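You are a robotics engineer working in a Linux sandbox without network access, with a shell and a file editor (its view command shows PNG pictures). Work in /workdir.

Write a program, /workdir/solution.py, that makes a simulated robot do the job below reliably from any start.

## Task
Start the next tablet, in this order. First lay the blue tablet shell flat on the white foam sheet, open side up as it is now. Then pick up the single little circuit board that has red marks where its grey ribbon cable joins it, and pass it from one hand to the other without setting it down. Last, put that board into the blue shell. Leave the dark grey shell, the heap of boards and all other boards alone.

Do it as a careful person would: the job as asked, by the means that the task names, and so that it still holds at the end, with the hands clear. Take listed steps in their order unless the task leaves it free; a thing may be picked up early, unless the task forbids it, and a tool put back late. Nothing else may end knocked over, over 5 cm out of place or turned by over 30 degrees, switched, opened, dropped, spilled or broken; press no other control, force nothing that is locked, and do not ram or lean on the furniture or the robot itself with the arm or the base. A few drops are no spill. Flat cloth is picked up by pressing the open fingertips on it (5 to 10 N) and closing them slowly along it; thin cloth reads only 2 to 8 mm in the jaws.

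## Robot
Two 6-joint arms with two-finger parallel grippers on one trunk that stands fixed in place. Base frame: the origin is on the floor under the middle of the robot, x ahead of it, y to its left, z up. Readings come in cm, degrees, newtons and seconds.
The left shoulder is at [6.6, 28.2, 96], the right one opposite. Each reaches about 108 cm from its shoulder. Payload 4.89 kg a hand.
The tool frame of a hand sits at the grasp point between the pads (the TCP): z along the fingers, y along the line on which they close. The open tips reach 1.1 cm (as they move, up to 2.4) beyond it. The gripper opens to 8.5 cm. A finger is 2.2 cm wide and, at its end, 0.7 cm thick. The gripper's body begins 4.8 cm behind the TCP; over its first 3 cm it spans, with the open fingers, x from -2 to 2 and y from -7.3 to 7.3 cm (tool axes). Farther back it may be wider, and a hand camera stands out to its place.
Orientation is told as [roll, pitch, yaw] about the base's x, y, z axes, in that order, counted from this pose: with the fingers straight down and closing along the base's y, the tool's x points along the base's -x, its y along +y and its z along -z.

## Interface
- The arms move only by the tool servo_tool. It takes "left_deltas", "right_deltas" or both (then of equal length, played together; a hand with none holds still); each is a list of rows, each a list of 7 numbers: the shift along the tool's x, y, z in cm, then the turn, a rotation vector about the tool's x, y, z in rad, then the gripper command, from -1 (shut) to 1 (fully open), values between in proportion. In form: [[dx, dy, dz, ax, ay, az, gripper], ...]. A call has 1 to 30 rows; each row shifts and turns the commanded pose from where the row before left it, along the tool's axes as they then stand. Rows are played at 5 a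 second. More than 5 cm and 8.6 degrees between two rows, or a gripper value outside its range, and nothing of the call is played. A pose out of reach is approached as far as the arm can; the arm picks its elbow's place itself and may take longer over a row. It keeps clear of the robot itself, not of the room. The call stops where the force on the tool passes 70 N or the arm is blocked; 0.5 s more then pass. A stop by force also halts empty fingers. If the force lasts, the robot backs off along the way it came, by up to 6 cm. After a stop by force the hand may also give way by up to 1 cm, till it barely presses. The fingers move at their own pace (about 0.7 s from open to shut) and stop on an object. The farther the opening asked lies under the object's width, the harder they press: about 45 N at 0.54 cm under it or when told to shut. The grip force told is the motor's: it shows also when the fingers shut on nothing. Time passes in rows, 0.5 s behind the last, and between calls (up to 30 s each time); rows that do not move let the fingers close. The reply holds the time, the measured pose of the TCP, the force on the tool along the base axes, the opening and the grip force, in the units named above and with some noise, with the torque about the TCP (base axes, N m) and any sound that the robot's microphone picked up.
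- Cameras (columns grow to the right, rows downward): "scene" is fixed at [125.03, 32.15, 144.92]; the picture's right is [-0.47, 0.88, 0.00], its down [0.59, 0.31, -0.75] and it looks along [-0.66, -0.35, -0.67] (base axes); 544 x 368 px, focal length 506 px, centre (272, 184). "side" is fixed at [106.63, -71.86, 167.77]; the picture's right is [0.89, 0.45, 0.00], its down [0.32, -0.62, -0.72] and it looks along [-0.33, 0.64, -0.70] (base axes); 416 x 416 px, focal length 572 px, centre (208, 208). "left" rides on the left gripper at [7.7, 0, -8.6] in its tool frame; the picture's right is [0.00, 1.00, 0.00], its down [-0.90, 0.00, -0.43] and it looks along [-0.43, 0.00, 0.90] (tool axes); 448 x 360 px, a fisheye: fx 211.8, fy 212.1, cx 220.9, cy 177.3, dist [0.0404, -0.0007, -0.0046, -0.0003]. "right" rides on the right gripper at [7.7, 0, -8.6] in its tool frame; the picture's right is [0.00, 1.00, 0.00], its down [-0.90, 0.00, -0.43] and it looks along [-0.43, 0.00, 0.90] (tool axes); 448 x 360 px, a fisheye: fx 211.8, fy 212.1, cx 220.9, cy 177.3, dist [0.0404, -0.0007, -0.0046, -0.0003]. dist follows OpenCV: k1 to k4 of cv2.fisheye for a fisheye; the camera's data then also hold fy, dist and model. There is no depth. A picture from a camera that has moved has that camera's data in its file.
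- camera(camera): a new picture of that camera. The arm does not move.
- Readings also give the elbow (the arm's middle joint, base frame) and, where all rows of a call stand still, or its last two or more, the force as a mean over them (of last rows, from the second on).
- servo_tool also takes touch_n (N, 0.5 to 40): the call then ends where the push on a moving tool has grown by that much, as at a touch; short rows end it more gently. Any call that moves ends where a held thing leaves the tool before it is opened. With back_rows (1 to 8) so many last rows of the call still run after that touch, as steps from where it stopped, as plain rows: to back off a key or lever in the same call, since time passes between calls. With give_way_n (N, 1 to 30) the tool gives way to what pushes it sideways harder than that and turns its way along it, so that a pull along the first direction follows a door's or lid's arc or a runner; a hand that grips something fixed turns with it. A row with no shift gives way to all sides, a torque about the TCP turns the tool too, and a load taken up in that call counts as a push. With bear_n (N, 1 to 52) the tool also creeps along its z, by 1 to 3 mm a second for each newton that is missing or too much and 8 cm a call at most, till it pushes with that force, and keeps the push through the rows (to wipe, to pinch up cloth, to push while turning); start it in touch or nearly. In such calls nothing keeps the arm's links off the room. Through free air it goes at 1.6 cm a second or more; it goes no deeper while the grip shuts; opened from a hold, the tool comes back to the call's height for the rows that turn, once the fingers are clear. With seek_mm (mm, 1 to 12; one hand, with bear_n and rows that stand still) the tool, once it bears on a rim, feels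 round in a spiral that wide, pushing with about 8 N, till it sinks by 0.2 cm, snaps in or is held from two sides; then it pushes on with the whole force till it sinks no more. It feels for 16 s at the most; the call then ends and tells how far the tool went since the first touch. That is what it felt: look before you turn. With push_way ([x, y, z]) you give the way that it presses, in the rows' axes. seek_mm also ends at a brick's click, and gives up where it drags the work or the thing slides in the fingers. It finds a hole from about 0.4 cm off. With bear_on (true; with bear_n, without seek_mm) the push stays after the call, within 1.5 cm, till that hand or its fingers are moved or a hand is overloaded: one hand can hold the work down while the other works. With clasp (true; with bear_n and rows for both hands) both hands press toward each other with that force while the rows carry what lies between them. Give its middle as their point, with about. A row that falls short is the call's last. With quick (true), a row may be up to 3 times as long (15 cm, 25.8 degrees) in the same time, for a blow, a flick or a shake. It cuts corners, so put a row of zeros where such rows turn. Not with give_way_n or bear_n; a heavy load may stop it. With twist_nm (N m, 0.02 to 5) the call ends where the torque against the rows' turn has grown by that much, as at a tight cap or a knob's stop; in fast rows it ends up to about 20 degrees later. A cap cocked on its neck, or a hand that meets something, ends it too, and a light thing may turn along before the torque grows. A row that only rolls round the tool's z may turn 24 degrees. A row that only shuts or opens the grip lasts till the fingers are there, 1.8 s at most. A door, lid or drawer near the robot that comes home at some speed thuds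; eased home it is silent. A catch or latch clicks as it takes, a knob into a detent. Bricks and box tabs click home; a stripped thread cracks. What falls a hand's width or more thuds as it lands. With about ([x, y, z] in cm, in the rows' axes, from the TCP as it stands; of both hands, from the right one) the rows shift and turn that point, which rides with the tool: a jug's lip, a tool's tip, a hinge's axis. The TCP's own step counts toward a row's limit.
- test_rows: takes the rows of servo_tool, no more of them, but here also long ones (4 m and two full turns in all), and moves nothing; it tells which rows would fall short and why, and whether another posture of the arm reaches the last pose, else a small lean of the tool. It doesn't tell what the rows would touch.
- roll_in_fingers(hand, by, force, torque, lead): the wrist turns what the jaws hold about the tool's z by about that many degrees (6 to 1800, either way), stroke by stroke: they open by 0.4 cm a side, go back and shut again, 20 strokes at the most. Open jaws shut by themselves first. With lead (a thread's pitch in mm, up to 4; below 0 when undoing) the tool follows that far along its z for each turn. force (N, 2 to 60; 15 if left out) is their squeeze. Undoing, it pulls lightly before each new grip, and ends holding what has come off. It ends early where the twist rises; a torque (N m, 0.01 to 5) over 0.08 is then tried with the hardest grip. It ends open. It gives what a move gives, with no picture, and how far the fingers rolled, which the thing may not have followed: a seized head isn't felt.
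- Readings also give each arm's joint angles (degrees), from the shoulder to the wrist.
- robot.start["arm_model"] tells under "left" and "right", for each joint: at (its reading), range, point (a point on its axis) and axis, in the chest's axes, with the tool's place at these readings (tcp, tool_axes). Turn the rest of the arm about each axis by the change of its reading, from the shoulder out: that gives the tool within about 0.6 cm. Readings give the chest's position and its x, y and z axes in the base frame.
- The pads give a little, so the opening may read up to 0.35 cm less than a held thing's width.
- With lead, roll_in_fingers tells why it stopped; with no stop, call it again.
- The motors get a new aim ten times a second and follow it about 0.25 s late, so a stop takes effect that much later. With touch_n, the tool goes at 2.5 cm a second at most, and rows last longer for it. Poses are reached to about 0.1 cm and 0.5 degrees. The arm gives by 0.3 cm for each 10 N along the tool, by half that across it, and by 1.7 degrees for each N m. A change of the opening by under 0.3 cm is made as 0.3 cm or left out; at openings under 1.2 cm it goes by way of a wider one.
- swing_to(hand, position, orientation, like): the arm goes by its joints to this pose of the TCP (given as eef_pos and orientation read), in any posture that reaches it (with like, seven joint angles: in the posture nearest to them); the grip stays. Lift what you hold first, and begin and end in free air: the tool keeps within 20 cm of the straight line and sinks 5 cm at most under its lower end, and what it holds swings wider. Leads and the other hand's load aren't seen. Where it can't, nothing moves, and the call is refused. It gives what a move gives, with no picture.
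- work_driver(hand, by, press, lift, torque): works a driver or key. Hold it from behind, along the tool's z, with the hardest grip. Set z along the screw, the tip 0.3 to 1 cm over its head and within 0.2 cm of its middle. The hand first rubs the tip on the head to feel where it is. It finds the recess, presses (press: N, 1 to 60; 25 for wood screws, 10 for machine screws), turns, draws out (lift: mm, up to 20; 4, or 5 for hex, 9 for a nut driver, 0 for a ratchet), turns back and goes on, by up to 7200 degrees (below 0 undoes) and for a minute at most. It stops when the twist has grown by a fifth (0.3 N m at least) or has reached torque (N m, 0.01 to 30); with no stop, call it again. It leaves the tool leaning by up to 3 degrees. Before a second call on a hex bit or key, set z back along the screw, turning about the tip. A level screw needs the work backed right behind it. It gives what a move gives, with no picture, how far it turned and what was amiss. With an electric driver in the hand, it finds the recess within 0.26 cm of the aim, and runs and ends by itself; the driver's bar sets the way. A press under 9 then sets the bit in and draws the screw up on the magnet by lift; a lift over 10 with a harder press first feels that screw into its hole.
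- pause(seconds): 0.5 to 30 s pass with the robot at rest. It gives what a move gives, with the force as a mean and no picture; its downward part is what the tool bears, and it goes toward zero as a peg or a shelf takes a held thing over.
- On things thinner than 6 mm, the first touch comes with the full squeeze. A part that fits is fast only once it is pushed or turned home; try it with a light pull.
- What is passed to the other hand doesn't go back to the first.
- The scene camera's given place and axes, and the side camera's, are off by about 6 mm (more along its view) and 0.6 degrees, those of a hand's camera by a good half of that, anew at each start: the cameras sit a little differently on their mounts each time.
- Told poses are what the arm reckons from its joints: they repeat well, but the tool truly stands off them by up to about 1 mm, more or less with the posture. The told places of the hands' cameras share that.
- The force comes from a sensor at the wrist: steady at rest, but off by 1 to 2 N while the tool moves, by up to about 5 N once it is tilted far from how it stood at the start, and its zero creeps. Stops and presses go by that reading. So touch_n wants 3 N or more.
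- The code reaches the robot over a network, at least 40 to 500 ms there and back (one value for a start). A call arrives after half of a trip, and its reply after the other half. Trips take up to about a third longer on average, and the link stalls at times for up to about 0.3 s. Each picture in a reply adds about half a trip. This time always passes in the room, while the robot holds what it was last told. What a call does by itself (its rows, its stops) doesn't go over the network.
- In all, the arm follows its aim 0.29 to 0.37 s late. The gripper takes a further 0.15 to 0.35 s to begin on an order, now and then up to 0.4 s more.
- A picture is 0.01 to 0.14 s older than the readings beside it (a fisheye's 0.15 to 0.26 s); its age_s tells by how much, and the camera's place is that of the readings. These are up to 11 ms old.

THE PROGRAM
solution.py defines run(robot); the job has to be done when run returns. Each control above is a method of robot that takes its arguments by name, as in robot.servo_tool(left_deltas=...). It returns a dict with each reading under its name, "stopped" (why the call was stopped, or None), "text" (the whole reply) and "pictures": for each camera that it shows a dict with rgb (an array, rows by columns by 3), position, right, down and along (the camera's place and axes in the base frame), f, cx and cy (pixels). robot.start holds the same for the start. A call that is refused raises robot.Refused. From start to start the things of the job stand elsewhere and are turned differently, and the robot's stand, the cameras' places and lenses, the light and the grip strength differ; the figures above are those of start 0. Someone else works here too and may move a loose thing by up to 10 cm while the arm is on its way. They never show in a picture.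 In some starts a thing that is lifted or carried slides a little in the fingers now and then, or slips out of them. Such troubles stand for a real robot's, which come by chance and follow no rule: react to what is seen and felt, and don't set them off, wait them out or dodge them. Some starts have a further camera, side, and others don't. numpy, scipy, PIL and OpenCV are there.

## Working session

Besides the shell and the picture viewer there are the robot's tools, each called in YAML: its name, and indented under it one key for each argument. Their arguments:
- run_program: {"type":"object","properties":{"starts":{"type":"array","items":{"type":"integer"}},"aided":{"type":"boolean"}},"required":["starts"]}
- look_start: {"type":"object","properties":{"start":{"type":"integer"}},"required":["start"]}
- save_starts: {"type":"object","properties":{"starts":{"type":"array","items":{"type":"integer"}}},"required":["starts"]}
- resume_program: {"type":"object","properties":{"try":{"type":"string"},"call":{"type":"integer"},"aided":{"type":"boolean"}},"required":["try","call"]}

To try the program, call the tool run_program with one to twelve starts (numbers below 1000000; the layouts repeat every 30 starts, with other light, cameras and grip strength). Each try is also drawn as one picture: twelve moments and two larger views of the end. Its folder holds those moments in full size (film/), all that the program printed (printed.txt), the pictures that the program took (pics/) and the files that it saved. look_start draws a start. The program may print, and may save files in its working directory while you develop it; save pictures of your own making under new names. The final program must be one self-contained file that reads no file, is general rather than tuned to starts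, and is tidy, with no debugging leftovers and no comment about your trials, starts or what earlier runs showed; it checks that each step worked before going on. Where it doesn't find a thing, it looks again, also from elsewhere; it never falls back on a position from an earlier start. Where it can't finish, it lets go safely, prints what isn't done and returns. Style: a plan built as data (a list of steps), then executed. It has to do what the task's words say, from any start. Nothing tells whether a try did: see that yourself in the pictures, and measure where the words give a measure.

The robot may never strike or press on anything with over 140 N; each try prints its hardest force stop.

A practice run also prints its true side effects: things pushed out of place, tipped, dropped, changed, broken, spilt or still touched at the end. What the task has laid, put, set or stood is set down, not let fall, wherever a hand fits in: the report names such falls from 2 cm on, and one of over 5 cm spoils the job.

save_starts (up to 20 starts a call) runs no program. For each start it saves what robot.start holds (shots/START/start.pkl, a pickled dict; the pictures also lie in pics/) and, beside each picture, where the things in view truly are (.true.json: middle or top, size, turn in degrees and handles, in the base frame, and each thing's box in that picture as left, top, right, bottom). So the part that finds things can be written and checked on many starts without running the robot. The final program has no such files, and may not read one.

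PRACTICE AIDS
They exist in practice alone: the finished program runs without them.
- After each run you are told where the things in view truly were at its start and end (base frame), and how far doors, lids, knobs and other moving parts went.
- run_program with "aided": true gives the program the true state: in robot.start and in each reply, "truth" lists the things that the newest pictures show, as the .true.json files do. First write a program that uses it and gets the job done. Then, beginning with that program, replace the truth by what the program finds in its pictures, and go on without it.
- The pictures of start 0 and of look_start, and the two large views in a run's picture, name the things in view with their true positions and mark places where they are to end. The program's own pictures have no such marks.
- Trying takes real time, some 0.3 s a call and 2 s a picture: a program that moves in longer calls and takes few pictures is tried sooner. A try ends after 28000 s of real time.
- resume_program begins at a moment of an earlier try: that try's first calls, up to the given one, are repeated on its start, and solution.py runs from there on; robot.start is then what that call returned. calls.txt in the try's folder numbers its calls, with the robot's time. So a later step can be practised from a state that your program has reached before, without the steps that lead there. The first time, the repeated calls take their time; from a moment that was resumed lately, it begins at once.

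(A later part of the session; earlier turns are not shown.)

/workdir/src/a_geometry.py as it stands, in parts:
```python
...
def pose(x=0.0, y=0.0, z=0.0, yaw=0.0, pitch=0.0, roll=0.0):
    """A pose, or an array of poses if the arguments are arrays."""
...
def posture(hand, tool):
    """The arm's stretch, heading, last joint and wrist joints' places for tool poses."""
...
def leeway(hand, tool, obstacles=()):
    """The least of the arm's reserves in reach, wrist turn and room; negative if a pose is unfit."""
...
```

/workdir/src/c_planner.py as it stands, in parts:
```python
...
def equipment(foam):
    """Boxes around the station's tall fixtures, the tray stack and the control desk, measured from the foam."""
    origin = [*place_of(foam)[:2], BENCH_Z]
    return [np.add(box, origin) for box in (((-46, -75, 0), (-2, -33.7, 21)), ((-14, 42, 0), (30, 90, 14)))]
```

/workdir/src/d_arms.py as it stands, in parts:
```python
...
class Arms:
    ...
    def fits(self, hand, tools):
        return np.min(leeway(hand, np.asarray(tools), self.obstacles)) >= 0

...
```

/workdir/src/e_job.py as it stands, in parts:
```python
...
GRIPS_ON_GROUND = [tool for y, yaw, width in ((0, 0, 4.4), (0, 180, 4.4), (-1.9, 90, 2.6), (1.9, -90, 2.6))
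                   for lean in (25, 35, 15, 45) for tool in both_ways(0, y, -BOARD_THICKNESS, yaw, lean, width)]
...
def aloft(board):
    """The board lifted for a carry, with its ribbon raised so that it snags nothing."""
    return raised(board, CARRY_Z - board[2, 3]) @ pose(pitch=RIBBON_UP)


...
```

```bash
cd /workdir && cat src/e_job.py
```

```text
# ---------------------------------------------------------------- the job

GIVER, TAKER = "right", "left"
LOOKOUTS = [(78, 16, 112, 90), (70, 8, 110, 0), (84, 10, 106, -70), (72, 22, 114, 40)]
GOOD_MATCH, RED_MATCH = 0.62, 0.3
PINCH_OPENING, BOARD_OPENING = 2.0, 4.0
LOW_CARRY, HIGH_CARRY = 0.5, 3.5
FOAM_THICKNESS = 0.28
CARRY_Z, RIBBON_UP = BOARD_ON_SPONGE_Z + 1.7, -22
SPONGE_YAWS = (45, 20, 70, 90, 0)
SHELL_IN_HAND = (0.5, 0.1, 0.3, 1.0, 6.0, 8.0)
BOARD_IN_HAND = (0.2, 0.5, 0.4, 2.0, 2.0, 8.0)
SLIDES = [(y, z, roll) for roll in (0, -15, 15, -30) for y in (0, 0.7, -0.7) for z in (0, -0.6)]
BOARD_LOOSE = (2.0, 2.0, 1.0, 15.0, 3.0, 3.0)

# Tool poses in the board's frame. For the pass, the hands take its long edges at opposite ends.
GRIP_ON_SPONGE = fingers_on(0, -1.95, -0.75, 90, 0, 2.6)
GRIP_FROM_HAND = fingers_on(0, 0.95, -1.0, 90, -68, 2.6)
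# On a hard surface only the corners of leaning fingers get low enough to bite, best on the short edges.
GRIPS_ON_GROUND = [tool for y, yaw, width in ((0, 0, 4.4), (0, 180, 4.4), (-1.9, 90, 2.6), (1.9, -90, 2.6))
                   for lean in (25, 35, 15, 45) for tool in both_ways(0, y, -BOARD_THICKNESS, yaw, lean, width)]


def width_in(grip):
    """The board's width between fingers that hold it with this grip."""
    return 2 * BOARD_HALF[np.argmax(np.abs(grip[:2, 1]))]


def level(frame, z):
    return pose(*place_of(frame)[:2], z, yaw_of(frame))


def aloft(board):
    """The board lifted for a carry, with its ribbon raised so that it snags nothing."""
    return raised(board, CARRY_Z - board[2, 3]) @ pose(pitch=RIBBON_UP)


def within(shell, points, margin):
    return np.all(box_distance(apply(np.linalg.inv(shell), points)[..., :2], -SHELL_HALF, SHELL_HALF) < -margin)


class Job:
    """What is known about the things, and the steps that act on them. A pose of None means: not known."""

    def __init__(self, robot):
        self.arms = Arms(robot)
        self.foam = self.shell = self.board = None
        self.holder = self.in_hand = self.picked_from = None
        self.fetches = 0
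        self.passed = self.finished = False
        self.views, self.surveys, self.calibrated, self.mishaps = [], 0, set(), []

    # -- looking

    def overview(self):
        """Pictures of the whole bench as it is now, each time from another place."""
        if not self.views:
            x, y, z, yaw = LOOKOUTS[self.surveys % len(LOOKOUTS)]
            self.surveys += 1
            for hand in SIDE:
                if self.holder is None:
                    self.use(hand)
                    self.arms.travel(hand, pose(x, SIDE[hand] * y + 6, z, -SIDE[hand] * yaw) @ DOWN, WIDE_OPEN)
                    self.views.append(self.arms.look(hand))
                    self.arms.park(hand)
            self.views += [self.arms.look(name) for name in self.arms.fixed_cameras]
        return self.views

    def use(self, hand):
        """Make room for a hand."""
        if self.holder != OTHER[hand]:
            self.arms.park(OTHER[hand])

    def find(self, pattern, z, name):
        views = self.overview()
        sightings = [fit(pattern, views, guess) for guess in search(pattern, views, *WORK_AREA, z, count=2)]
        best = max(sightings, key=score_of, default=None)
        if best is None or best.score < 0.5:
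            raise Setback(f"the {name} is not to be seen")
        return best.pose

    def find_foam(self):
        foam = self.find(FOAM, FOAM_Z, "foam sheet")
        self.foam = pose(*place_of(foam), wrap(yaw_of(foam), 180))
        self.arms.obstacles = equipment(self.foam)

    def find_board(self):
        heights = (BOARD_ON_SPONGE_Z, BENCH_Z + 0.5)
        sightings = [fit(BOARD, [view], guess) for view in self.overview() for z in heights
                     for guess in search(BOARD, [view], *WORK_AREA, z)]
        tried = []
        for sighting in sorted(sightings, key=score_of, reverse=True):
            spot = place_of(sighting.pose)
            if len(tried) == 3 or any(np.linalg.norm(spot[:2] - other[:2]) < 3 for other in tried):
                continue
            tried.append(spot)
            hand = self.hand_for(spot)
            view = self.arms.look_at(hand, spot, 19, 0, 10)
            close = max((fit(BOARD, [view], guess) for z in heights
                         for guess in search(BOARD, [view], spot[:2] - 7, spot[:2] + 7, z, coarse=1)),
                        key=score_of)
            if close.score > GOOD_MATCH and fit(MARKS, [view], close.pose, (0.1, 0.1, 0, 0, 0, 0), blurs=(1.5,)).score > RED_MATCH:
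                board = self.measure_board(hand, close.pose, [view])
                if OTHER[hand] not in self.calibrated:
                    self.measure_board(OTHER[hand], board, [])
                self.board = board
                return
        raise Setback("the board with the red marks is not to be seen")

    def measure_board(self, hand, guess, views):
        """The board's pose from several sides. The first time, that also shows how the camera sits on the hand."""
        self.use(hand)
        new = hand not in self.calibrated
        for distance, spin, slant in ((17, 80, 0), (17, 0, 32), (17, -80, 0))[:3 if new else 1]:
            views = views + [self.arms.look_at(hand, place_of(guess), distance, spin, slant)]
        mount = self.arms.mounts[hand]
        sighting = fit(BOARD, views, guess, LYING if new else BOARD_LOOSE, mount if new else None, (5.0, 3.0, 1.5))
        if sighting.score < GOOD_MATCH or np.linalg.norm(mount) > 1.5:
            mount *= not new
            raise Setback("the pictures of the board do not agree")
        self.calibrated.add(hand)
        self.views += views
        return sighting.pose

    def hand_for(self, point):
        hand = "left" if point[1] > 12 else "right"
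        self.use(hand)
        return hand

    def find_closely(self, rough, exact, z, distance, name):
        guess = self.find(rough, z, name)
        view = self.arms.look_at(self.hand_for(place_of(guess)), place_of(guess), distance, 0, 5)
        self.views.append(view)
        return self.refit(exact, view, guess, name)

    def find_shell(self):
        shell = self.find_closely(SHELL, SHELL_BLUE, SHELL_Z, 28, "blue shell")
        self.views.append(self.look_at_foam())
        self.shell = shell

    @staticmethod
    def refit(pattern, view, guess, name, **options):
        sighting = fit(pattern, [view], guess, blurs=(5.0, 3.0, 1.5), **options)
        if sighting.score < GOOD_MATCH:
            raise Setback(f"the {name} is not where it was expected")
        return sighting.pose

    def look_at_foam(self):
        self.use("right")
        view = self.arms.look_at("right", place_of(self.foam), 27, 65, 5)
        foam, self.foam = self.foam, None
        self.foam = self.refit(FOAM_BORDER, view, foam, "foam sheet")
        return view

    # -- the shell

    def shell_on_foam(self):
        return foam_distance(apply(between(self.foam, self.shell), SHELL_OUTLINE)).max() < 1.0

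    def move_shell(self):
        """Carry the shell to the foam, or to where another pinch can take over."""
        self.put_board_back()
        bench = Bench(self.overview(), self.foam, self.shell, self.board)
        leg = plan_leg(bench, self.shell, self.arms.obstacles, self.mishaps)
        hand = leg.pinch.hand
        shell, self.shell, self.views = self.shell, None, []
        self.use(hand)
        try:
            self.carry_shell(bench, leg, self.pinch_shell(leg.pinch, shell))
        finally:
            self.let_go(hand, PINCH_OPENING)
        shell = shell_poses(leg.path[-1])
        if bench.gaps(shell)[2] < 0:
            self.shell = self.refit(SHELL_BLUE, self.look_at_foam(), raised(shell, FOAM_THICKNESS), "blue shell")

    def pinch_shell(self, pinch, shell):
        """Shut the fingers on the shell's wall; returns the tool's pose in the shell's frame."""
        arms, hand, planned = self.arms, pinch.hand, shell
        arms.travel(hand, raised(shell @ pinch.tool, 7), PINCH_OPENING)
        for height in (2.0, 0.6):
            shell = self.refit(SHELL_BLUE, arms.look(hand), shell, "blue shell")
            distance, angle = difference(planned, shell)
            if distance > 1.5 or angle > 6:
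                raise Setback("the blue shell has moved")
            arms.creep(hand, raised(shell @ pinch.tool, height))
        touched = arms.feel_down(hand, 1.1)
        if not touched or arms.tool(hand)[2, 3] > (shell @ pinch.tool)[2, 3] + 0.45:
            self.mishaps.append(pinch.spot)
            raise Setback("the fingers did not come down beside the shell's wall")
        if arms.grip(hand, SHUT) > 0.9 or not arms.holds(hand):
            self.mishaps.append(pinch.spot)
            raise Setback("the fingers missed the shell's wall")
        return between(shell, arms.tool(hand))

    def carry_shell(self, bench, leg, grip):
        """Slide the shell out from under the ribbon if need be, lift it, and carry it along the path."""
        arms, hand = self.arms, leg.pinch.hand
        path = shell_poses(leg.path)
        path[0] = arms.tool(hand) @ np.linalg.inv(grip)
        _, ribbon, foam = bench.gaps(path)
        free = np.flatnonzero(ribbon < 1.5).max(initial=-1) + 1
        if free:
            free = min(free, len(path) - 1)
            arms.follow(hand, raised(path[:free + 1], LOW_CARRY) @ grip, 1.0)
        near = max(free, np.argmax(np.append(foam[:-1] < 3, True)) - 1)
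        for first, last in ((free, near), (near, len(path) - 1)):
            arms.follow(hand, raised(path[first:last + 1], HIGH_CARRY) @ grip, 1.3)
            grip = self.shell_grip(leg.pinch, grip)
        floor = raised(path[-1], FOAM_THICKNESS if foam[-1] < 0 else 0)
        arms.follow(hand, [raised(floor, HIGH_CARRY) @ grip, raised(floor, 1.2) @ grip], 0.6)

    def shell_grip(self, pinch, grip):
        """See how the shell hangs in the fingers now."""
        if not self.arms.holds(pinch.hand):
            raise Setback("the shell has slipped out of the fingers")
        tool = self.arms.tool(pinch.hand)
        shell = self.refit(SHELL_BLUE, self.arms.look(pinch.hand), tool @ np.linalg.inv(grip), "blue shell",
                           freedom=SHELL_IN_HAND, pivot=WALL_SPOTS[pinch.spot].pose)
        if apply(shell, SHELL_OUTLINE)[:, 2].min() < SHELL_Z + 0.7:
            raise Setback("the shell sags in the fingers")
        return between(shell, tool)

    def let_go(self, hand, opening):
        """Set down whatever the hand holds, and lift the fingers clear."""
        arms = self.arms
        if arms.holds(hand):
            arms.feel_down(hand, arms.tool(hand)[2, 3] - BENCH_Z - 1)
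            arms.rise(hand, 0.1)
            arms.grip(hand, opening)
        arms.rise(hand, 3)

    # -- the board

    def board_on_sponge(self):
        return self.board[2, 3] > SPONGE_Z - 0.7

    def board_in_shell(self):
        corners = [(x * BOARD_HALF[0], y * BOARD_HALF[1], 0) for x in (-1, 1) for y in (-1, 1)]
        return self.holder is None and self.board[2, 3] < BENCH_Z + 2 and within(self.shell, apply(self.board, corners), 0)

    def board_in_order(self):
        return self.holder or (self.board_in_shell() if self.passed else self.board_on_sponge() and self.sponge_grips())

    def can_handle(self, hand, board, grip):
        return self.arms.fits(hand, np.array([board, aloft(board)]) @ grip)

    def fetch_board(self):
        """Pick the board up from where it fell. It goes back on its sponge or, once passed, into the shell."""
        hand, board = TAKER if self.passed else GIVER, level(self.board, self.board[2, 3])
        if self.passed:
            landings = self.berths()
        else:
            sponge = self.find_closely(SPONGE, SPONGE, SPONGE_Z, 20, "sponge")
            landings = [pose(*place_of(sponge)[:2], BOARD_ON_SPONGE_Z, yaw) for yaw in SPONGE_YAWS]
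        grips = [grip for grip in GRIPS_ON_GROUND if self.arms.fits(hand, board @ grip)
                 and any(self.can_handle(hand, landing, grip) for landing in landings)]
        grips = [grip for grip in grips if width_in(grip) == width_in(grips[0])]
        if not grips:
            raise Setback(f"the {hand} hand cannot get at the board")
        grip = grips[self.fetches % len(grips)]
        self.fetches += 1
        try:
            self.grasp_board(hand, grip, on_ground=True)
            self.lay_board([landing for landing in landings if self.can_handle(hand, landing, grip)])
        finally:
            self.drop_hold(hand)
            self.board = None

    def sponge_grips(self):
        board = level(self.board, BOARD_ON_SPONGE_Z)
        grips = [pose(yaw=turn) @ GRIP_ON_SPONGE for turn in (0, -13, 13)]
        return [grip for grip in grips if self.arms.fits(GIVER, board @ grip)]

    def pick_board(self):
        self.board = level(self.board, BOARD_ON_SPONGE_Z)
        self.grasp_board(GIVER, self.sponge_grips()[0], on_ground=False)

    def grasp_board(self, hand, grip, on_ground):
        arms, seen, width = self.arms, self.board, width_in(grip)
        board, self.board, self.views = level(seen, seen[2, 3]), None, []
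        self.use(hand)
        arms.travel(hand, raised(board @ grip, 6), width + 3.4)
        try:
            for height in (2.0, 0.9):
                seen = self.refit(BOARD, arms.look(hand), seen, "board")
                board = level(seen, board[2, 3])
                arms.asked[hand] = width + 1.3
                arms.creep(hand, raised(board @ grip, height))
            if on_ground:
                arms.feel_down(hand, 2.0)
                arms.rise(hand, 0.08)
                arms.grip(hand, width - 0.6, steps=6)
            else:
                arms.follow(hand, [board @ grip], 0.3)
                arms.grip(hand, SHUT)
            self.picked_from = arms.tool(hand)
            self.holder, self.in_hand = hand, between(self.picked_from, board)
            spin = posture(hand, self.picked_from).spin
            unwound = board @ pose(yaw=-10 * np.sign(spin) * (abs(spin) > 150))
            self.carry_board([raised(board, 1.0), raised(unwound, 1.7) @ pose(pitch=RIBBON_UP), aloft(unwound)], 0.6)
            self.check_held()
        except Setback:
            self.drop_hold(hand)
            self.board = None
            raise

    def holds_board(self, hand, grip):
        return self.arms.holds(hand) and abs(self.arms.opening(hand) - width_in(grip)) < 0.45

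    def carry_board(self, poses, pace):
        self.arms.follow(self.holder, np.array(poses) @ np.linalg.inv(self.in_hand), pace)

    def check_held(self):
        if not self.holds_board(self.holder, np.linalg.inv(self.in_hand)):
            raise Setback("the board is not in the fingers")
        self.board = self.arms.tool(self.holder) @ self.in_hand

    def drop_hold(self, hand):
        self.holder = None
        self.let_go(hand, self.arms.opening(hand) + 1.4)

    def lay_board(self, landings):
        """Lower the board at the first of these poses that the arm's room allows, and let go."""
        arms, hand, grip = self.arms, self.holder, np.linalg.inv(self.in_hand)
        landing = next((landing for landing in landings if arms.fits(hand, landing @ grip)), None)
        if landing is None:
            raise Setback(f"the {hand} hand does not reach the board's place")
        above = raised(landing, max(self.board[2, 3] - landing[2, 3], 1.7)) @ pose(pitch=RIBBON_UP)
        arms.follow(hand, sweep(hand, arms.tool(hand), above @ grip, 1 + int(sum(difference(self.board, above)) / 5)), 1.0)
        self.carry_board([raised(landing, 1.5) @ pose(pitch=RIBBON_UP + 4), raised(landing, 0.8)], 0.6)
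        self.board = None
        self.drop_hold(hand)
        return landing

    def see_held_board(self):
        """Measure with both hands' cameras how the board sits in the fingers; it may have slid."""
        self.check_held()
        views = [self.arms.look(hand) for hand in SIDE]
        best = Sighting(self.board, 0, 0)
        for y, z, roll in SLIDES:
            if best.score < 0.75:
                guess = self.board @ pose(0, y, z, roll=roll)
                best = max(best, fit(BOARD_FACE, views, guess, BOARD_IN_HAND, blurs=(3.0, 2.0, 1.2)), key=score_of)
        if best.score < 0.55:
            raise Setback("the board does not show in the fingers")
        self.board, self.in_hand = best.pose, between(self.arms.tool(self.holder), best.pose)

    def put_board_back(self):
        """Free the hand that holds the board: it goes back where it was picked up, or down where it is."""
        if self.holder:
            if not self.passed:
                self.arms.follow(self.holder, [raised(self.picked_from, 2.5)], 1.5)
            self.drop_hold(self.holder)
            self.board, self.views = None, []
            raise Setback("the board had to be put down again")

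    def berths(self):
        """Level poses of the board on the shell's floor that have the ribbon inside too, the roomiest first."""
        floor = BENCH_Z + FOAM_THICKNESS + SHELL_FLOOR + BOARD_THICKNESS
        axis = pose(*place_of(self.shell)[:2], floor, wrap(yaw_of(self.shell) + 90, 180))
        poses = [axis @ pose(x, y, 0, yaw) for x, y in ((-4.5, -1), (-4.5, 0.5), (-6, -1), (-6, 0.5), (-7.5, -1), (-6, 2), (-7.5, -2.5))
                 for yaw in (15, 8, 22, 0, -10, 30)]
        return [berth for berth in poses if within(self.shell, apply(berth, [(RIBBON_TIP, 0, 0)]), 2)]

    def pass_board(self):
        """Hand the board over, low above the shell, with its ribbon held up clear of the rim."""
        arms = self.arms
        berths = np.array(self.berths())[:, None]
        stations = raised(berths, 3.8) @ pose(pitch=RIBBON_UP, roll=[18, 14, 22, 10])
        room = np.minimum(leeway(GIVER, stations @ np.linalg.inv(self.in_hand), arms.obstacles),
                          leeway(TAKER, stations @ GRIP_FROM_HAND, arms.obstacles))
        room = np.minimum(room, 1 + leeway(TAKER, raised(berths, 0.8) @ pose(roll=21) @ GRIP_FROM_HAND, arms.obstacles))
        if room.max() < 0:
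            raise Setback("there is no place where both hands reach the board")
        station = stations.reshape(-1, 4, 4)[np.argmax(np.minimum(room, 1.5))]
        now = arms.tool(GIVER) @ self.in_hand
        if difference(now, station)[0] > 2:
            tools = [frame @ np.linalg.inv(self.in_hand) for frame in (now, raised(station, 0.7))]
            arms.follow(GIVER, sweep(GIVER, *tools, 20), 1.3)
        self.carry_board([station], 1.0)
        self.check_held()
        try:
            arms.travel(TAKER, raised(self.board @ GRIP_FROM_HAND @ pose(z=-10), 3), BOARD_OPENING + 0.4)
            for distance in (5.0, 2.5):
                arms.follow(TAKER, [self.board @ GRIP_FROM_HAND @ pose(z=-distance)], 1.0)
                self.see_held_board()
            arms.creep(TAKER, self.board @ GRIP_FROM_HAND, 0.4)
            arms.grip(TAKER, SHUT)
            if not self.holds_board(TAKER, GRIP_FROM_HAND):
                raise Setback(f"the {TAKER} hand did not get the board")
        except Setback:
            arms.grip(TAKER, BOARD_OPENING + 0.4)
            arms.follow(TAKER, [arms.tool(TAKER) @ pose(z=-6)], 1.0)
            raise
        arms.grip(GIVER, BOARD_OPENING)
        self.holder, self.in_hand, self.passed = TAKER, between(arms.tool(TAKER), self.board), True
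        away = pose(*(self.board[:3, :3] @ (0, -1.5, 0))) @ arms.tool(GIVER)
        arms.follow(GIVER, [away @ pose(z=-2), raised(away @ pose(z=-4), 6)], 1.0)
        arms.park(GIVER)

    def put_board(self):
        """Lay the board on the shell's floor, as flat as the arm's room allows."""
        self.check_held()
        berths = sorted(self.berths(), key=lambda berth: sum(difference(level(self.board, berth[2, 3]), berth)))
        landings = [raised(berth, BOARD_HALF[1] * np.sin(np.radians(roll))) @ pose(roll=roll)
                    for berth in berths for roll in (15, 18, 21, 25, 30)]
        self.board = level(self.lay_board(landings), berths[0][2, 3])

    def finish(self):
        """Look the result over from above, and take both hands away."""
        view = self.look_at_foam()
        shell, self.shell = self.shell, None
        self.shell = self.refit(SHELL_BLUE, view, shell, "blue shell")
        board, self.board = self.board, None
        self.board = self.refit(BOARD, view, board, "board")
        for hand in SIDE:
            self.arms.park(hand)
        self.finished = True

    def recover(self):
        """After a setback nothing seen before is trusted to be where it was."""
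        self.views = []
        if self.holder and not self.holds_board(self.holder, np.linalg.inv(self.in_hand)):
            self.holder = self.board = None


Step = namedtuple("Step", "name act done tries")
PLAN = [
    Step("find the foam sheet", Job.find_foam, lambda job: job.foam is not None, 5),
    Step("find the board with the red marks", Job.find_board, lambda job: job.board is not None, 10),
    Step("find the blue shell", Job.find_shell, lambda job: job.shell is not None, 12),
    Step("lay the shell on the foam", Job.move_shell, Job.shell_on_foam, 10),
    Step("fetch the board, if it has fallen", Job.fetch_board, Job.board_in_order, 10),
    Step("pick up the board", Job.pick_board, lambda job: job.holder or job.passed, 10),
    Step("pass the board to the other hand", Job.pass_board, lambda job: job.passed, 6),
    Step("put the board into the shell", Job.put_board, Job.board_in_shell, 5),
    Step("check the result and clear the hands", Job.finish, lambda job: job.finished, 4),
]


def run(robot):
    """Do the first step of the plan that is not done, till none is left; a setback can undo an earlier one."""
    job, tries = Job(robot), dict.fromkeys(PLAN, 0)
    while step := next((step for step in PLAN if not step.done(job)), None):
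        if tries[step] == step.tries:
            give_up(job, step)
            return
        tries[step] += 1
        try:
            step.act(job)
        except (Setback, robot.Refused) as trouble:
            print(f"Trying to {step.name}: {trouble}.")
            job.recover()
    print("Done: the shell lies on the foam, and the board, passed from hand to hand, lies in the shell.")


def give_up(job, step):
    for action in (job.put_board_back, lambda: job.arms.park("left"), lambda: job.arms.park("right")):
        try:
            action()
        except (Setback, job.arms.robot.Refused) as trouble:
            print(f"While letting go: {trouble}.")
    print("Not done: " + "; ".join(later.name for later in PLAN[PLAN.index(step):]) + ".")
```

```bash
cd /workdir && cat dev/harness.py dev/common.py dev/t5.py dev/sub.py dev/lg; ls runs
```

```text
# ======== DEV HARNESS (not part of the final program) ========
import pickle as _pk, time as _tm, traceback as _tb
np.set_printoptions(precision=2, suppress=True, linewidth=220)
_T = {}; _fits = []; _now = [0]
def _log(*a):
    with open('log.txt', 'a') as f: print('%6.1f' % _now[0], *a, file=f)
def _p(P): return np.array([*P[:3, 3], *Rotation.from_matrix(P[:3, :3]).as_euler('xyz', degrees=True)[::-1]])
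def _truth(r):
    seen = {}
    for t in r.get('truth', []) or []: seen.setdefault(t['name'], t)
    out = []
    for n, t in seen.items():
        if n in ('tablet shell', 'returned board', 'foam sheet', 'sponge', 'screw shaker', 'wrist strap'):
            k = (t['centre'], t.get('yaw'), t.get('tilt'), t.get('foot_top_z'))
            o = _T.get(n)
            if o is None or k != (o['centre'], o.get('yaw'), o.get('tilt'), o.get('foot_top_z')): out.append('%s%s' % (n.split()[-1 if n != 'foam sheet' else 0], k))
            _T[n] = t
    return ' '.join(out)
class _Robot:
    def __init__(s, r): s.r = r; s.start = dict(r.start); s.start['pictures'] = r.start.get('pictures') or {'scene': 0}; s.Refused = r.Refused; s.n = 0; _log('start', _truth(r.start))
    def camera(s, **k):
        r = s.r.camera(**k); s.n += 1; _log('#%d cam' % s.n, k['camera'], _truth(r)); return r
    def servo_tool(s, **k):
        r = s.r.servo_tool(**k); s.n += 1; _now[0] = r['time']; h = 'left' if 'left_deltas' in k else 'right'
        _log('#%d' % s.n, h, len(k[h + '_deltas']), {a: b for a, b in k.items() if 'deltas' not in a} or '', r[h + '_eef_pos'], r[h + '_orientation'], 'F', r[h + '_wrist_force'], 'o', r[h + '_opening'], (r['stopped'] or '')[:50], _truth(r), *[l for l in r['text'].split('\n') if 'sound' in l or 'heard' in l])
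        return r
_fit = fit
def fit(pattern, views, guess, freedom=LYING, mount=None, blurs=(3.0, 1.5), pivot=np.eye(4)):
    r = _fit(pattern, views, guess, freedom, mount, blurs, pivot)
    name = [n for n, v in globals().items() if v is pattern][0]
    t = _T.get({'SH': 'tablet shell', 'FO': 'foam sheet', 'SP': 'sponge'}.get(name[:2], 'returned board'))
    e = '' if t is None else np.array([*(r.pose[:3, 3] - t['centre']), wrap(yaw_of(r.pose) - (t.get('yaw') or 0)), tilt_of(r.pose) - (t.get('tilt') or 0)])
    if r.score > 0.55 or len(blurs) != 2:
        _log('  fit', name, len(views), _p(r.pose), 'score %.2f seen %.2f' % (r.score, r.seen), 'ERR', e, '' if mount is None else ('mount', mount))
    if len(blurs) != 2: _fits.append((name, [(v.lens, v.tool, v.opening, None if v.mount is None else v.mount.copy()) for v in views], guess, freedom, mount is not None, blurs, t, r.pose, r.score, _now[0]))
    return r
_plan = plan_leg
def plan_leg(bench, shell, obstacles, mishaps):
    cv2.imwrite('clutter%d.png' % _now[0], np.uint8(np.clip(bench.clutter[::-1, ::-1] * 40 + 100, 0, 255)))
    l = _plan(bench, shell, obstacles, mishaps); g = bench.gaps(shell_poses(l.path))
    _log('  LEG', l.pinch.hand, 'spot', l.pinch.spot, 'lean %.0f' % (180 - tilt_of(l.pinch.tool)), l.path[0], l.path[-1], 'edge', bench.edge, 'clut %.1f' % g[0].min()); return l
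def _wrap(step):
    def act(job):
        _log('=== ', step.name)
        try: step.act(job)
        except Exception as e: _log('!!! ', repr(e)); raise
    return step._replace(act=act)
PLAN = [_wrap(s) for s in PLAN]
_run = run
def run(robot):
    try: _run(_Robot(robot))
    except Exception: _log(_tb.format_exc()); raise
    finally:
        with open('fits.pkl', 'wb') as f: _pk.dump(_fits, f)
import sys,pickle,json,glob,time,os
for f in sorted(glob.glob('/workdir/src/[a-e]_*.py')): exec(compile(open(f).read(),f,'exec'))
np.set_printoptions(precision=2,suppress=True,linewidth=200)
def start(s):
    st=pickle.load(open(f'/workdir/shots/{s}/start.pkl','rb'))
    T={}
    for f in sorted(glob.glob(f'/workdir/shots/{s}/pics/*.true.json')):
        d=json.load(open(f)); d=d if isinstance(d,list) else d.get('things',d)
        for t in d: T.setdefault(t['name'],t)
    V={}
    for c,p in st['pictures'].items():
        if c in SIDE:
            r,pi,y=st[c+'_orientation']; V[c]=View(p,pose(*st[c+'_eef_pos'],y,pi,r)@DOWN,st[c+'_opening'],np.zeros(3))
        else: V[c]=View(p)
    return st,V,T
def hand_view(f,opening):
    p=json.load(open(f.replace('.png','.json'))); p={k:(np.array(v) if isinstance(v,list) else v) for k,v in p.items()}
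    p['rgb']=cv2.imread(f)[:,:,::-1].copy()
    A=np.column_stack([p['right'],p['down'],p['along']]); 
    a=np.arctan2(.4307,.9025); C=np.column_stack([[0,1,0],[-np.cos(a),0,-np.sin(a)],[-np.sin(a),0,np.cos(a)]])
    T=np.eye(4); T[:3,:3]=A@C.T; T[:3,3]=p['position']-T[:3,:3]@HAND_CAMERA
    return View(p,T,opening,np.zeros(3))
def masked(v):
    h,w=v.rgb.shape[:2]; r,c=np.mgrid[:h,:w]; x=(c-v.lens['cx'])/v.lens['f']; y=(r-v.lens['cy'])/v.lens['f']; t=np.hypot(x,y)+1e-9; th=t/(1+.04*t*t)
    d=np.stack([x/t*np.sin(th),y/t*np.sin(th),np.cos(th)],-1)@v.axes.T
    m=v.sees((v.origin()+30*d).reshape(-1,3)).reshape(h,w)
    im=v.rgb.copy(); im[~m,0]+=70; return np.clip(im,0,255).astype(np.uint8)[:,:,::-1]
def err(P,t): return np.array([*(P[:2,3]-t['centre'][:2]),wrap(yaw_of(P)-(t.get('yaw') or 0))])
def sheet(ims,cols,out='/workdir/v/a.png',scale=1):
    h=max(i.shape[0] for i in ims); w=max(i.shape[1] for i in ims); M=np.zeros(((len(ims)+cols-1)//cols*h,cols*w,3),np.uint8)
    for k,i in enumerate(ims): M[k//cols*h:k//cols*h+i.shape[0],k%cols*w:k%cols*w+i.shape[1]]=i if i.ndim==3 else i[...,None]
    cv2.imwrite(out,cv2.resize(M,None,fx=scale,fy=scale,interpolation=cv2.INTER_CUBIC if scale>1 else cv2.INTER_AREA))
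def load_fits(run):
    out=[]
    for name,vs,guess,freedom,cal,blurs,t,res,score,now in pickle.load(open(f'/workdir/runs/{run}/fits.pkl','rb')):
        out.append(dict(name=name,views=[View(*v) for v in vs],guess=guess,freedom=freedom,cal=cal,blurs=blurs,t=t,res=res,score=score,now=now))
    return out
def rect(v,F,half=3.2,step=0.025):
    P=grid((-half,-half),(half,half),step); X=apply(F,P.reshape(-1,3)); rc=v.pixels(X).astype(np.float32)
    im=cv2.remap(v.rgb.astype(np.uint8),rc[1].reshape(P.shape[:2]),rc[0].reshape(P.shape[:2]),cv2.INTER_CUBIC)[:,:,::-1].copy()
    m=v.sees(X).reshape(P.shape[:2]); im[~m,2]=np.clip(im[~m,2].astype(int)+50,0,255)
    if half<6:
        val=(draw_board(P)[0]>.7).astype(np.uint8); cs,_=cv2.findContours(val,cv2.RETR_LIST,cv2.CHAIN_APPROX_NONE); cv2.drawContours(im,cs,-1,(0,255,0),1)
    return im
exec(open('/workdir/dev/common.py').read())
for s in range(0,30,2):
    st,V,T=start(s); v=list(V.values()); t=T['sponge']
    o=[]
    for vs in (v,[V[c] for c in V if c!='side']):
        r=sorted([fit(SPONGE,vs,g) for g in search(SPONGE,vs,*WORK_AREA,SPONGE_Z,count=2)],key=score_of)[::-1]
        o.append('%s %.2f/%.2f'%((r[0].pose[:2,3]-t['centre'][:2]).round(1),r[0].score,r[1].score))
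    print(s,*o,end=' | ' if s%6<4 else '\n')
# feasibility of fetch
import itertools
for dx,dy in itertools.product((-5,0,5),(-5,5)):
    foam=pose(97.1+dx,-8.3+dy,76); ob=equipment(foam); fits=lambda h,T:np.min(leeway(h,np.asarray(T),ob))>=0
    L=[pose(72+dx,-11+dy,79.5,y) for y in SPONGE_YAWS]
    ok=[[fits('right',np.array([l,aloft(l)])@g) for l in L] for g in GRIPS_ON_GROUND]
    line=''
    for x in (78,84,89,94):
        for yaw in (-30,0,30,60,90,120):
            b=pose(x+dx,-10+dy,76.6,yaw)
            gs=[k for k,g in enumerate(GRIPS_ON_GROUND) if fits('right',b@g) and any(ok[k])]
            line+='%3s%s'%(gs[0] if gs else '-',' ' if not gs or fits('right',aloft(b)@GRIPS_ON_GROUND[gs[0]]) else '!')
        line+='|'
    print('%2d %2d'%(dx,dy),line)
print([(k,''.join('01'[int(x)] for x in o)) for k,o in enumerate(ok) if any(o)])
def _f(f): return {'a':'/workdir/src/a_geometry.py','b':'/workdir/src/b_vision.py','c':'/workdir/src/c_planner.py','d':'/workdir/src/d_arms.py','e':'/workdir/src/e_job.py','h':'/workdir/dev/harness.py'}.get(f,f)
def sub(f,a,b,n=1):
    f=_f(f); s=open(f).read(); assert s.count(a)==n,(f,s.count(a),a); open(f,'w').write(s.replace(a,b))
def span(f,a,b,new):
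    "replace from the start of a up to (not including) b"
    f=_f(f); s=open(f).read(); i=s.index(a); j=s.index(b,i) if b else len(s); open(f,'w').write(s[:i]+new+s[j:])
#!/bin/sh
# lg RUN : compact log
grep -v " cam " /workdir/runs/$1/log.txt | sed -E "s/stopped in row ([0-9]+) \((left|right) hand\): the /STOP\1 /; s/force on the to/touch/; s/ +/ /g; s/\{'touch_n': ([0-9]+)\}/t\1/; s/, None//g; s/,//g; s/ F \[[-0-9.]+ [-0-9.]+ ([-0-9.]+)\]/ F\1/" | cut -c1-${2:-190}
003_start0
004_start0
005_start2
006_start2
007_start0
008_start0
009_start4
010_start1
011_start0
012_start1
012_start2
012_start3
012_start4
012_start5
012_start6
013_start10
013_start11
013_start12
013_start13
013_start14
013_start15
013_start16
013_start17
013_start18
013_start7
013_start8
013_start9
014_start10
015_start16
```

```bash
cd /workdir && cat > dev/t6.py <<'EOF'
exec(open('/workdir/dev/common.py').read())
import itertools
YAWS=(45,20,70,90,0,-20)
for dx,dy in itertools.product((-5,0,5),(-5,5)):
    foam=pose(97.1+dx,-8.3+dy,76); ob=equipment(foam); fits=lambda h,T:np.min(leeway(h,np.asarray(T),ob))>=0
    L=[pose(72+dx,-11+dy,79.5,y) for y in YAWS]
    ok=[[fits('right',np.array([l,aloft(l)])@g) for l in L] for g in GRIPS_ON_GROUND]
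    line=''
    for x in (78,84,89,94):
        for yaw in (-30,0,30,60,90,120):
            b=pose(x+dx,-10+dy,76.6,yaw)
            gs=[k for k,g in enumerate(GRIPS_ON_GROUND) if fits('right',np.array([b,aloft(b)])@g) and any(ok[k])]
            line+='%3s'%(gs[0] if gs else '-')
        line+='|'
    print('%2d %2d'%(dx,dy),line)
print([(k,''.join('01'[int(x)] for x in o)) for k,o in enumerate(ok) if any(o)])
for k in range(16):
    g=GRIPS_ON_GROUND[k]
    for yaw in (0,45,90):
        l=pose(72,-11,79.5,yaw); p=posture('right',l@g); q=posture('right',aloft(l)@g)
        print(k,yaw,'spin %.0f %.0f'%(p.spin,q.spin),'jz',p.joints[:,2].min().round(0),q.joints[:,2].min().round(0),'lee %.1f %.1f'%(leeway('right',l@g,ob),leeway('right',aloft(l)@g,ob)),end=' | ')
    print()
EOF
python3 dev/t6.py; cat dev/x1.py; ls runs/012_start1/pics | tail -30
```

```text
-5 -5   0  0  0  4  4  0|  0  0  0  4  4  0|  0  0  0  4  4  0|  0  0  0  4  4  8|
-5  5   0  0  0  8  8  0|  0  0  0 12  8  0|  0  0  0 24  4  0|  0  0  0 24  4 10|
 0 -5   0  0  0  4  4  0|  0  0  0  4  4  0|  0  0  0  4  4  8|  0  1  0  4  4 14|
 0  5   0  0  0  8  8  0|  0  0  0 24  4  0|  0  0  0 24  4 10|  0  0  0 24 24 28|
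 5 -5   0  0  0  4  4  0|  0  0  0  4  4  8|  0  1  0  4  4 14|  0  1  0 24 24 24|
 5  5   0  0  0 12  4  0|  0  0  0 24  4 10|  0  0  0 24 24 28| 16  2  0 30 24  -|
[(0, '000011'), (1, '010011'), (2, '000011'), (3, '010011'), (4, '100011'), (5, '110011'), (8, '111111'), (9, '101111'), (10, '000100'), (11, '000100'), (12, '111111'), (13, '101111'), (14, '000100'), (15, '000100'), (16, '101001'), (17, '101001'), (18, '100000'), (19, '100000'), (20, '111111'), (21, '111011'), (22, '100000'), (23, '100000'), (24, '111111'), (25, '111111'), (26, '111110'), (27, '111110'), (28, '111111'), (29, '111111'), (30, '111100'), (31, '111100')]
0 0 spin 165 166 jz 99.0 93.0 lee 1.5 1.1 | 0 45 spin -147 -150 jz 100.0 93.0 lee -0.5 -1.8 | 0 90 spin -97 -89 jz 103.0 100.0 lee 0.7 -2.7 | 
1 0 spin -15 -14 jz 99.0 93.0 lee 5.3 2.7 | 1 45 spin 33 30 jz 100.0 93.0 lee -0.5 -1.8 | 1 90 spin 83 91 jz 103.0 100.0 lee 0.7 -2.7 | 
2 0 spin 165 168 jz 96.0 88.0 lee 1.4 0.7 | 2 45 spin -148 -154 jz 97.0 89.0 lee -3.7 -0.3 | 2 90 spin -94 -84 jz 101.0 96.0 lee -1.4 -5.4 | 
3 0 spin -15 -12 jz 96.0 88.0 lee 3.5 0.6 | 3 45 spin 32 26 jz 97.0 89.0 lee -3.7 -0.3 | 3 90 spin 86 96 jz 101.0 96.0 lee -1.4 -5.4 | 
4 0 spin 165 165 jz 102.0 97.0 lee 1.5 1.4 | 4 45 spin -148 -148 jz 103.0 98.0 lee 3.4 -3.6 | 4 90 spin -100 -93 jz 104.0 102.0 lee 3.7 -0.2 | 
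5 0 spin -15 -15 jz 102.0 97.0 lee 6.3 4.9 | 5 45 spin 32 32 jz 103.0 98.0 lee 3.4 -3.6 | 5 90 spin 80 87 jz 104.0 102.0 lee 3.7 -0.2 | 
6 0 spin 166 171 jz 92.0 83.0 lee 1.2 -0.9 | 6 45 spin -150 -159 jz 93.0 84.0 lee -2.1 -0.4 | 6 90 spin -90 -76 jz 99.0 92.0 lee -3.8 -8.1 | 
7 0 spin -14 -9 jz 92.0 83.0 lee 1.4 -1.6 | 7 45 spin 30 21 jz 93.0 84.0 lee -2.1 -1.6 | 7 90 spin 90 104 jz 99.0 92.0 lee -3.8 -8.1 | 
8 0 spin -12 -14 jz 104.0 107.0 lee 6.2 8.2 | 8 45 spin 25 30 jz 104.0 107.0 lee 6.2 8.2 | 8 90 spin 66 75 jz 104.0 107.0 lee 6.2 8.2 | 
9 0 spin 168 166 jz 104.0 107.0 lee 0.7 1.3 | 9 45 spin -155 -150 jz 104.0 107.0 lee 3.3 4.4 | 9 90 spin -114 -105 jz 104.0 107.0 lee 5.5 8.2 | 
10 0 spin -10 -13 jz 101.0 107.0 lee 3.0 8.2 | 10 45 spin 21 28 jz 101.0 107.0 lee 2.8 8.2 | 10 90 spin 61 71 jz 101.0 107.0 lee 5.1 8.2 | 
11 0 spin 170 167 jz 101.0 107.0 lee 0.4 1.1 | 11 45 spin -159 -152 jz 101.0 107.0 lee 2.7 4.0 | 11 90 spin -119 -109 jz 101.0 107.0 lee 3.5 8.2 | 
12 0 spin -13 -15 jz 105.0 106.0 lee 6.5 8.0 | 12 45 spin 27 32 jz 105.0 106.0 lee 6.5 6.3 | 12 90 spin 70 79 jz 105.0 107.0 lee 6.5 6.3 | 
13 0 spin 167 165 jz 105.0 106.0 lee 1.0 1.5 | 13 45 spin -153 -148 jz 105.0 106.0 lee 3.9 4.8 | 13 90 spin -110 -101 jz 105.0 107.0 lee 6.5 6.3 | 
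14 0 spin -8 -12 jz 99.0 106.0 lee -1.3 8.0 | 14 45 spin 18 25 jz 99.0 106.0 lee -1.6 7.9 | 14 90 spin 54 67 jz 99.0 106.0 lee 3.4 8.0 | 
15 0 spin 172 168 jz 99.0 106.0 lee -1.3 0.8 | 15 45 spin -162 -155 jz 99.0 106.0 lee -1.6 3.4 | 15 90 spin -126 -113 jz 99.0 106.0 lee 1.4 7.6 | 
def _tp(n, z=None):
    t = _T[n]; return pose(*t['centre'][:2], z or t['centre'][2], t.get('yaw') or 0)
def _run(robot):
    job = Job(robot); arms = job.arms; H = 'right'
    arms.look('right'); arms.look('scene')
    job.foam = _tp('foam sheet'); job.shell = _tp('tablet shell'); arms.obstacles = equipment(job.foam)
    job.grasp_board = job.grasp_board
    b = _tp('returned board', 79.5); arms.travel(H, raised(b @ GRIP_ON_SPONGE, 6), 4.0); arms.follow(H, [b @ GRIP_ON_SPONGE], 1); arms.grip(H, 0)
    job.holder, job.in_hand = H, between(arms.tool(H), b); job.carry_board([raised(b, 1.7) @ pose(pitch=RIBBON_UP)], 1)
    home = pose(job.shell[0, 3] - 4.5, job.shell[1, 3] - 0.5, 76.68, 0)
    def lay(w):
        g = np.linalg.inv(job.in_hand)
        arms.follow(H, sweep(H, arms.tool(H), raised(home, 2.5) @ pose(pitch=RIBBON_UP + 4) @ g, 6), 1.5)
        job.carry_board([raised(home, 0.8)], 0.8)
        job.holder = None; arms.feel_down(H, 1.5); arms.grip(H, w + 1.4); arms.rise(H, 3)
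    lay(2.6)
    for k, bear, under in VAR:
        grip = GRIPS_ON_GROUND[k]; w = width_in(grip); arms.look(H); board = _tp('returned board', 76.68)
        if not arms.fits(H, board @ grip): _log('RES', k, 'unfit'); continue
        try:
            arms.asked[H] = w + 1.0
            arms.follow(H, sweep(H, arms.tool(H), raised(board @ grip, 3.5), 8), 3); arms.follow(H, [raised(board @ grip, 0.6)], 1)
            arms.feel_down(H, 1.6); z0 = arms.tool(H)[2, 3]
            rows = []
            for o in [*np.linspace(w + 1.0, w - under, 6), w - under, w - under]:
                arms.asked[H] = o; rows.append(arms.row(H))
            arms.play(H, rows, **({'bear_n': bear} if bear else {})); z1 = arms.tool(H)[2, 3]; o1 = arms.opening(H); f1 = arms.readings['right_wrist_force'][2]
            job.holder, job.in_hand = H, between(arms.tool(H), board)
            job.carry_board([raised(board, 1.0), raised(board, 2.5) @ pose(pitch=RIBBON_UP), raised(board, 2.5) @ pose(x=-4, pitch=RIBBON_UP)], 1.0)
            arms.play(H, [arms.row(H)] * 15); arms.look(H)
            t = _T['returned board']; ok = t['centre'][2] > 78
            _log('RES', k, bear, under, 'ok' if ok else 'LOST', 'z0 %.2f z1 %.2f F %.1f o %.2f -> %.2f' % (z0, z1, f1, o1, arms.opening(H)), arms.readings['right_gripper_force'], t['tilt'], t['centre'] - place_of(arms.tool(H) @ job.in_hand))
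            if ok: lay(w)
        except Setback as e:
            _log('RES', k, bear, under, 'FAIL', 'z0 %.2f z1 %.2f F %.1f o %.2f' % (z0, z1, f1, o1), str(e)[23:70]); job.holder = None; arms.rise(H, 3)
VAR = [(k, bear, under) for k in (17, 9, 1, 11, 3) for bear, under in ((6, 0.25), (0, 0.25), (6, 0.7), (0, 0.7))]
076_right.json
076_right.png
079_right.json
079_right.png
081_right.json
081_right.png
084_right.json
084_right.png
090_right.json
090_right.png
092_right.json
092_right.png
102_right.json
102_right.png
104_right.json
104_right.png
107_right.json
107_right.png
117_left.json
117_left.png
121_right.json
121_right.png
123_scene.json
123_scene.png
124_side.json
124_side.png
126_right.json
126_right.png
129_right.json
129_right.png
```

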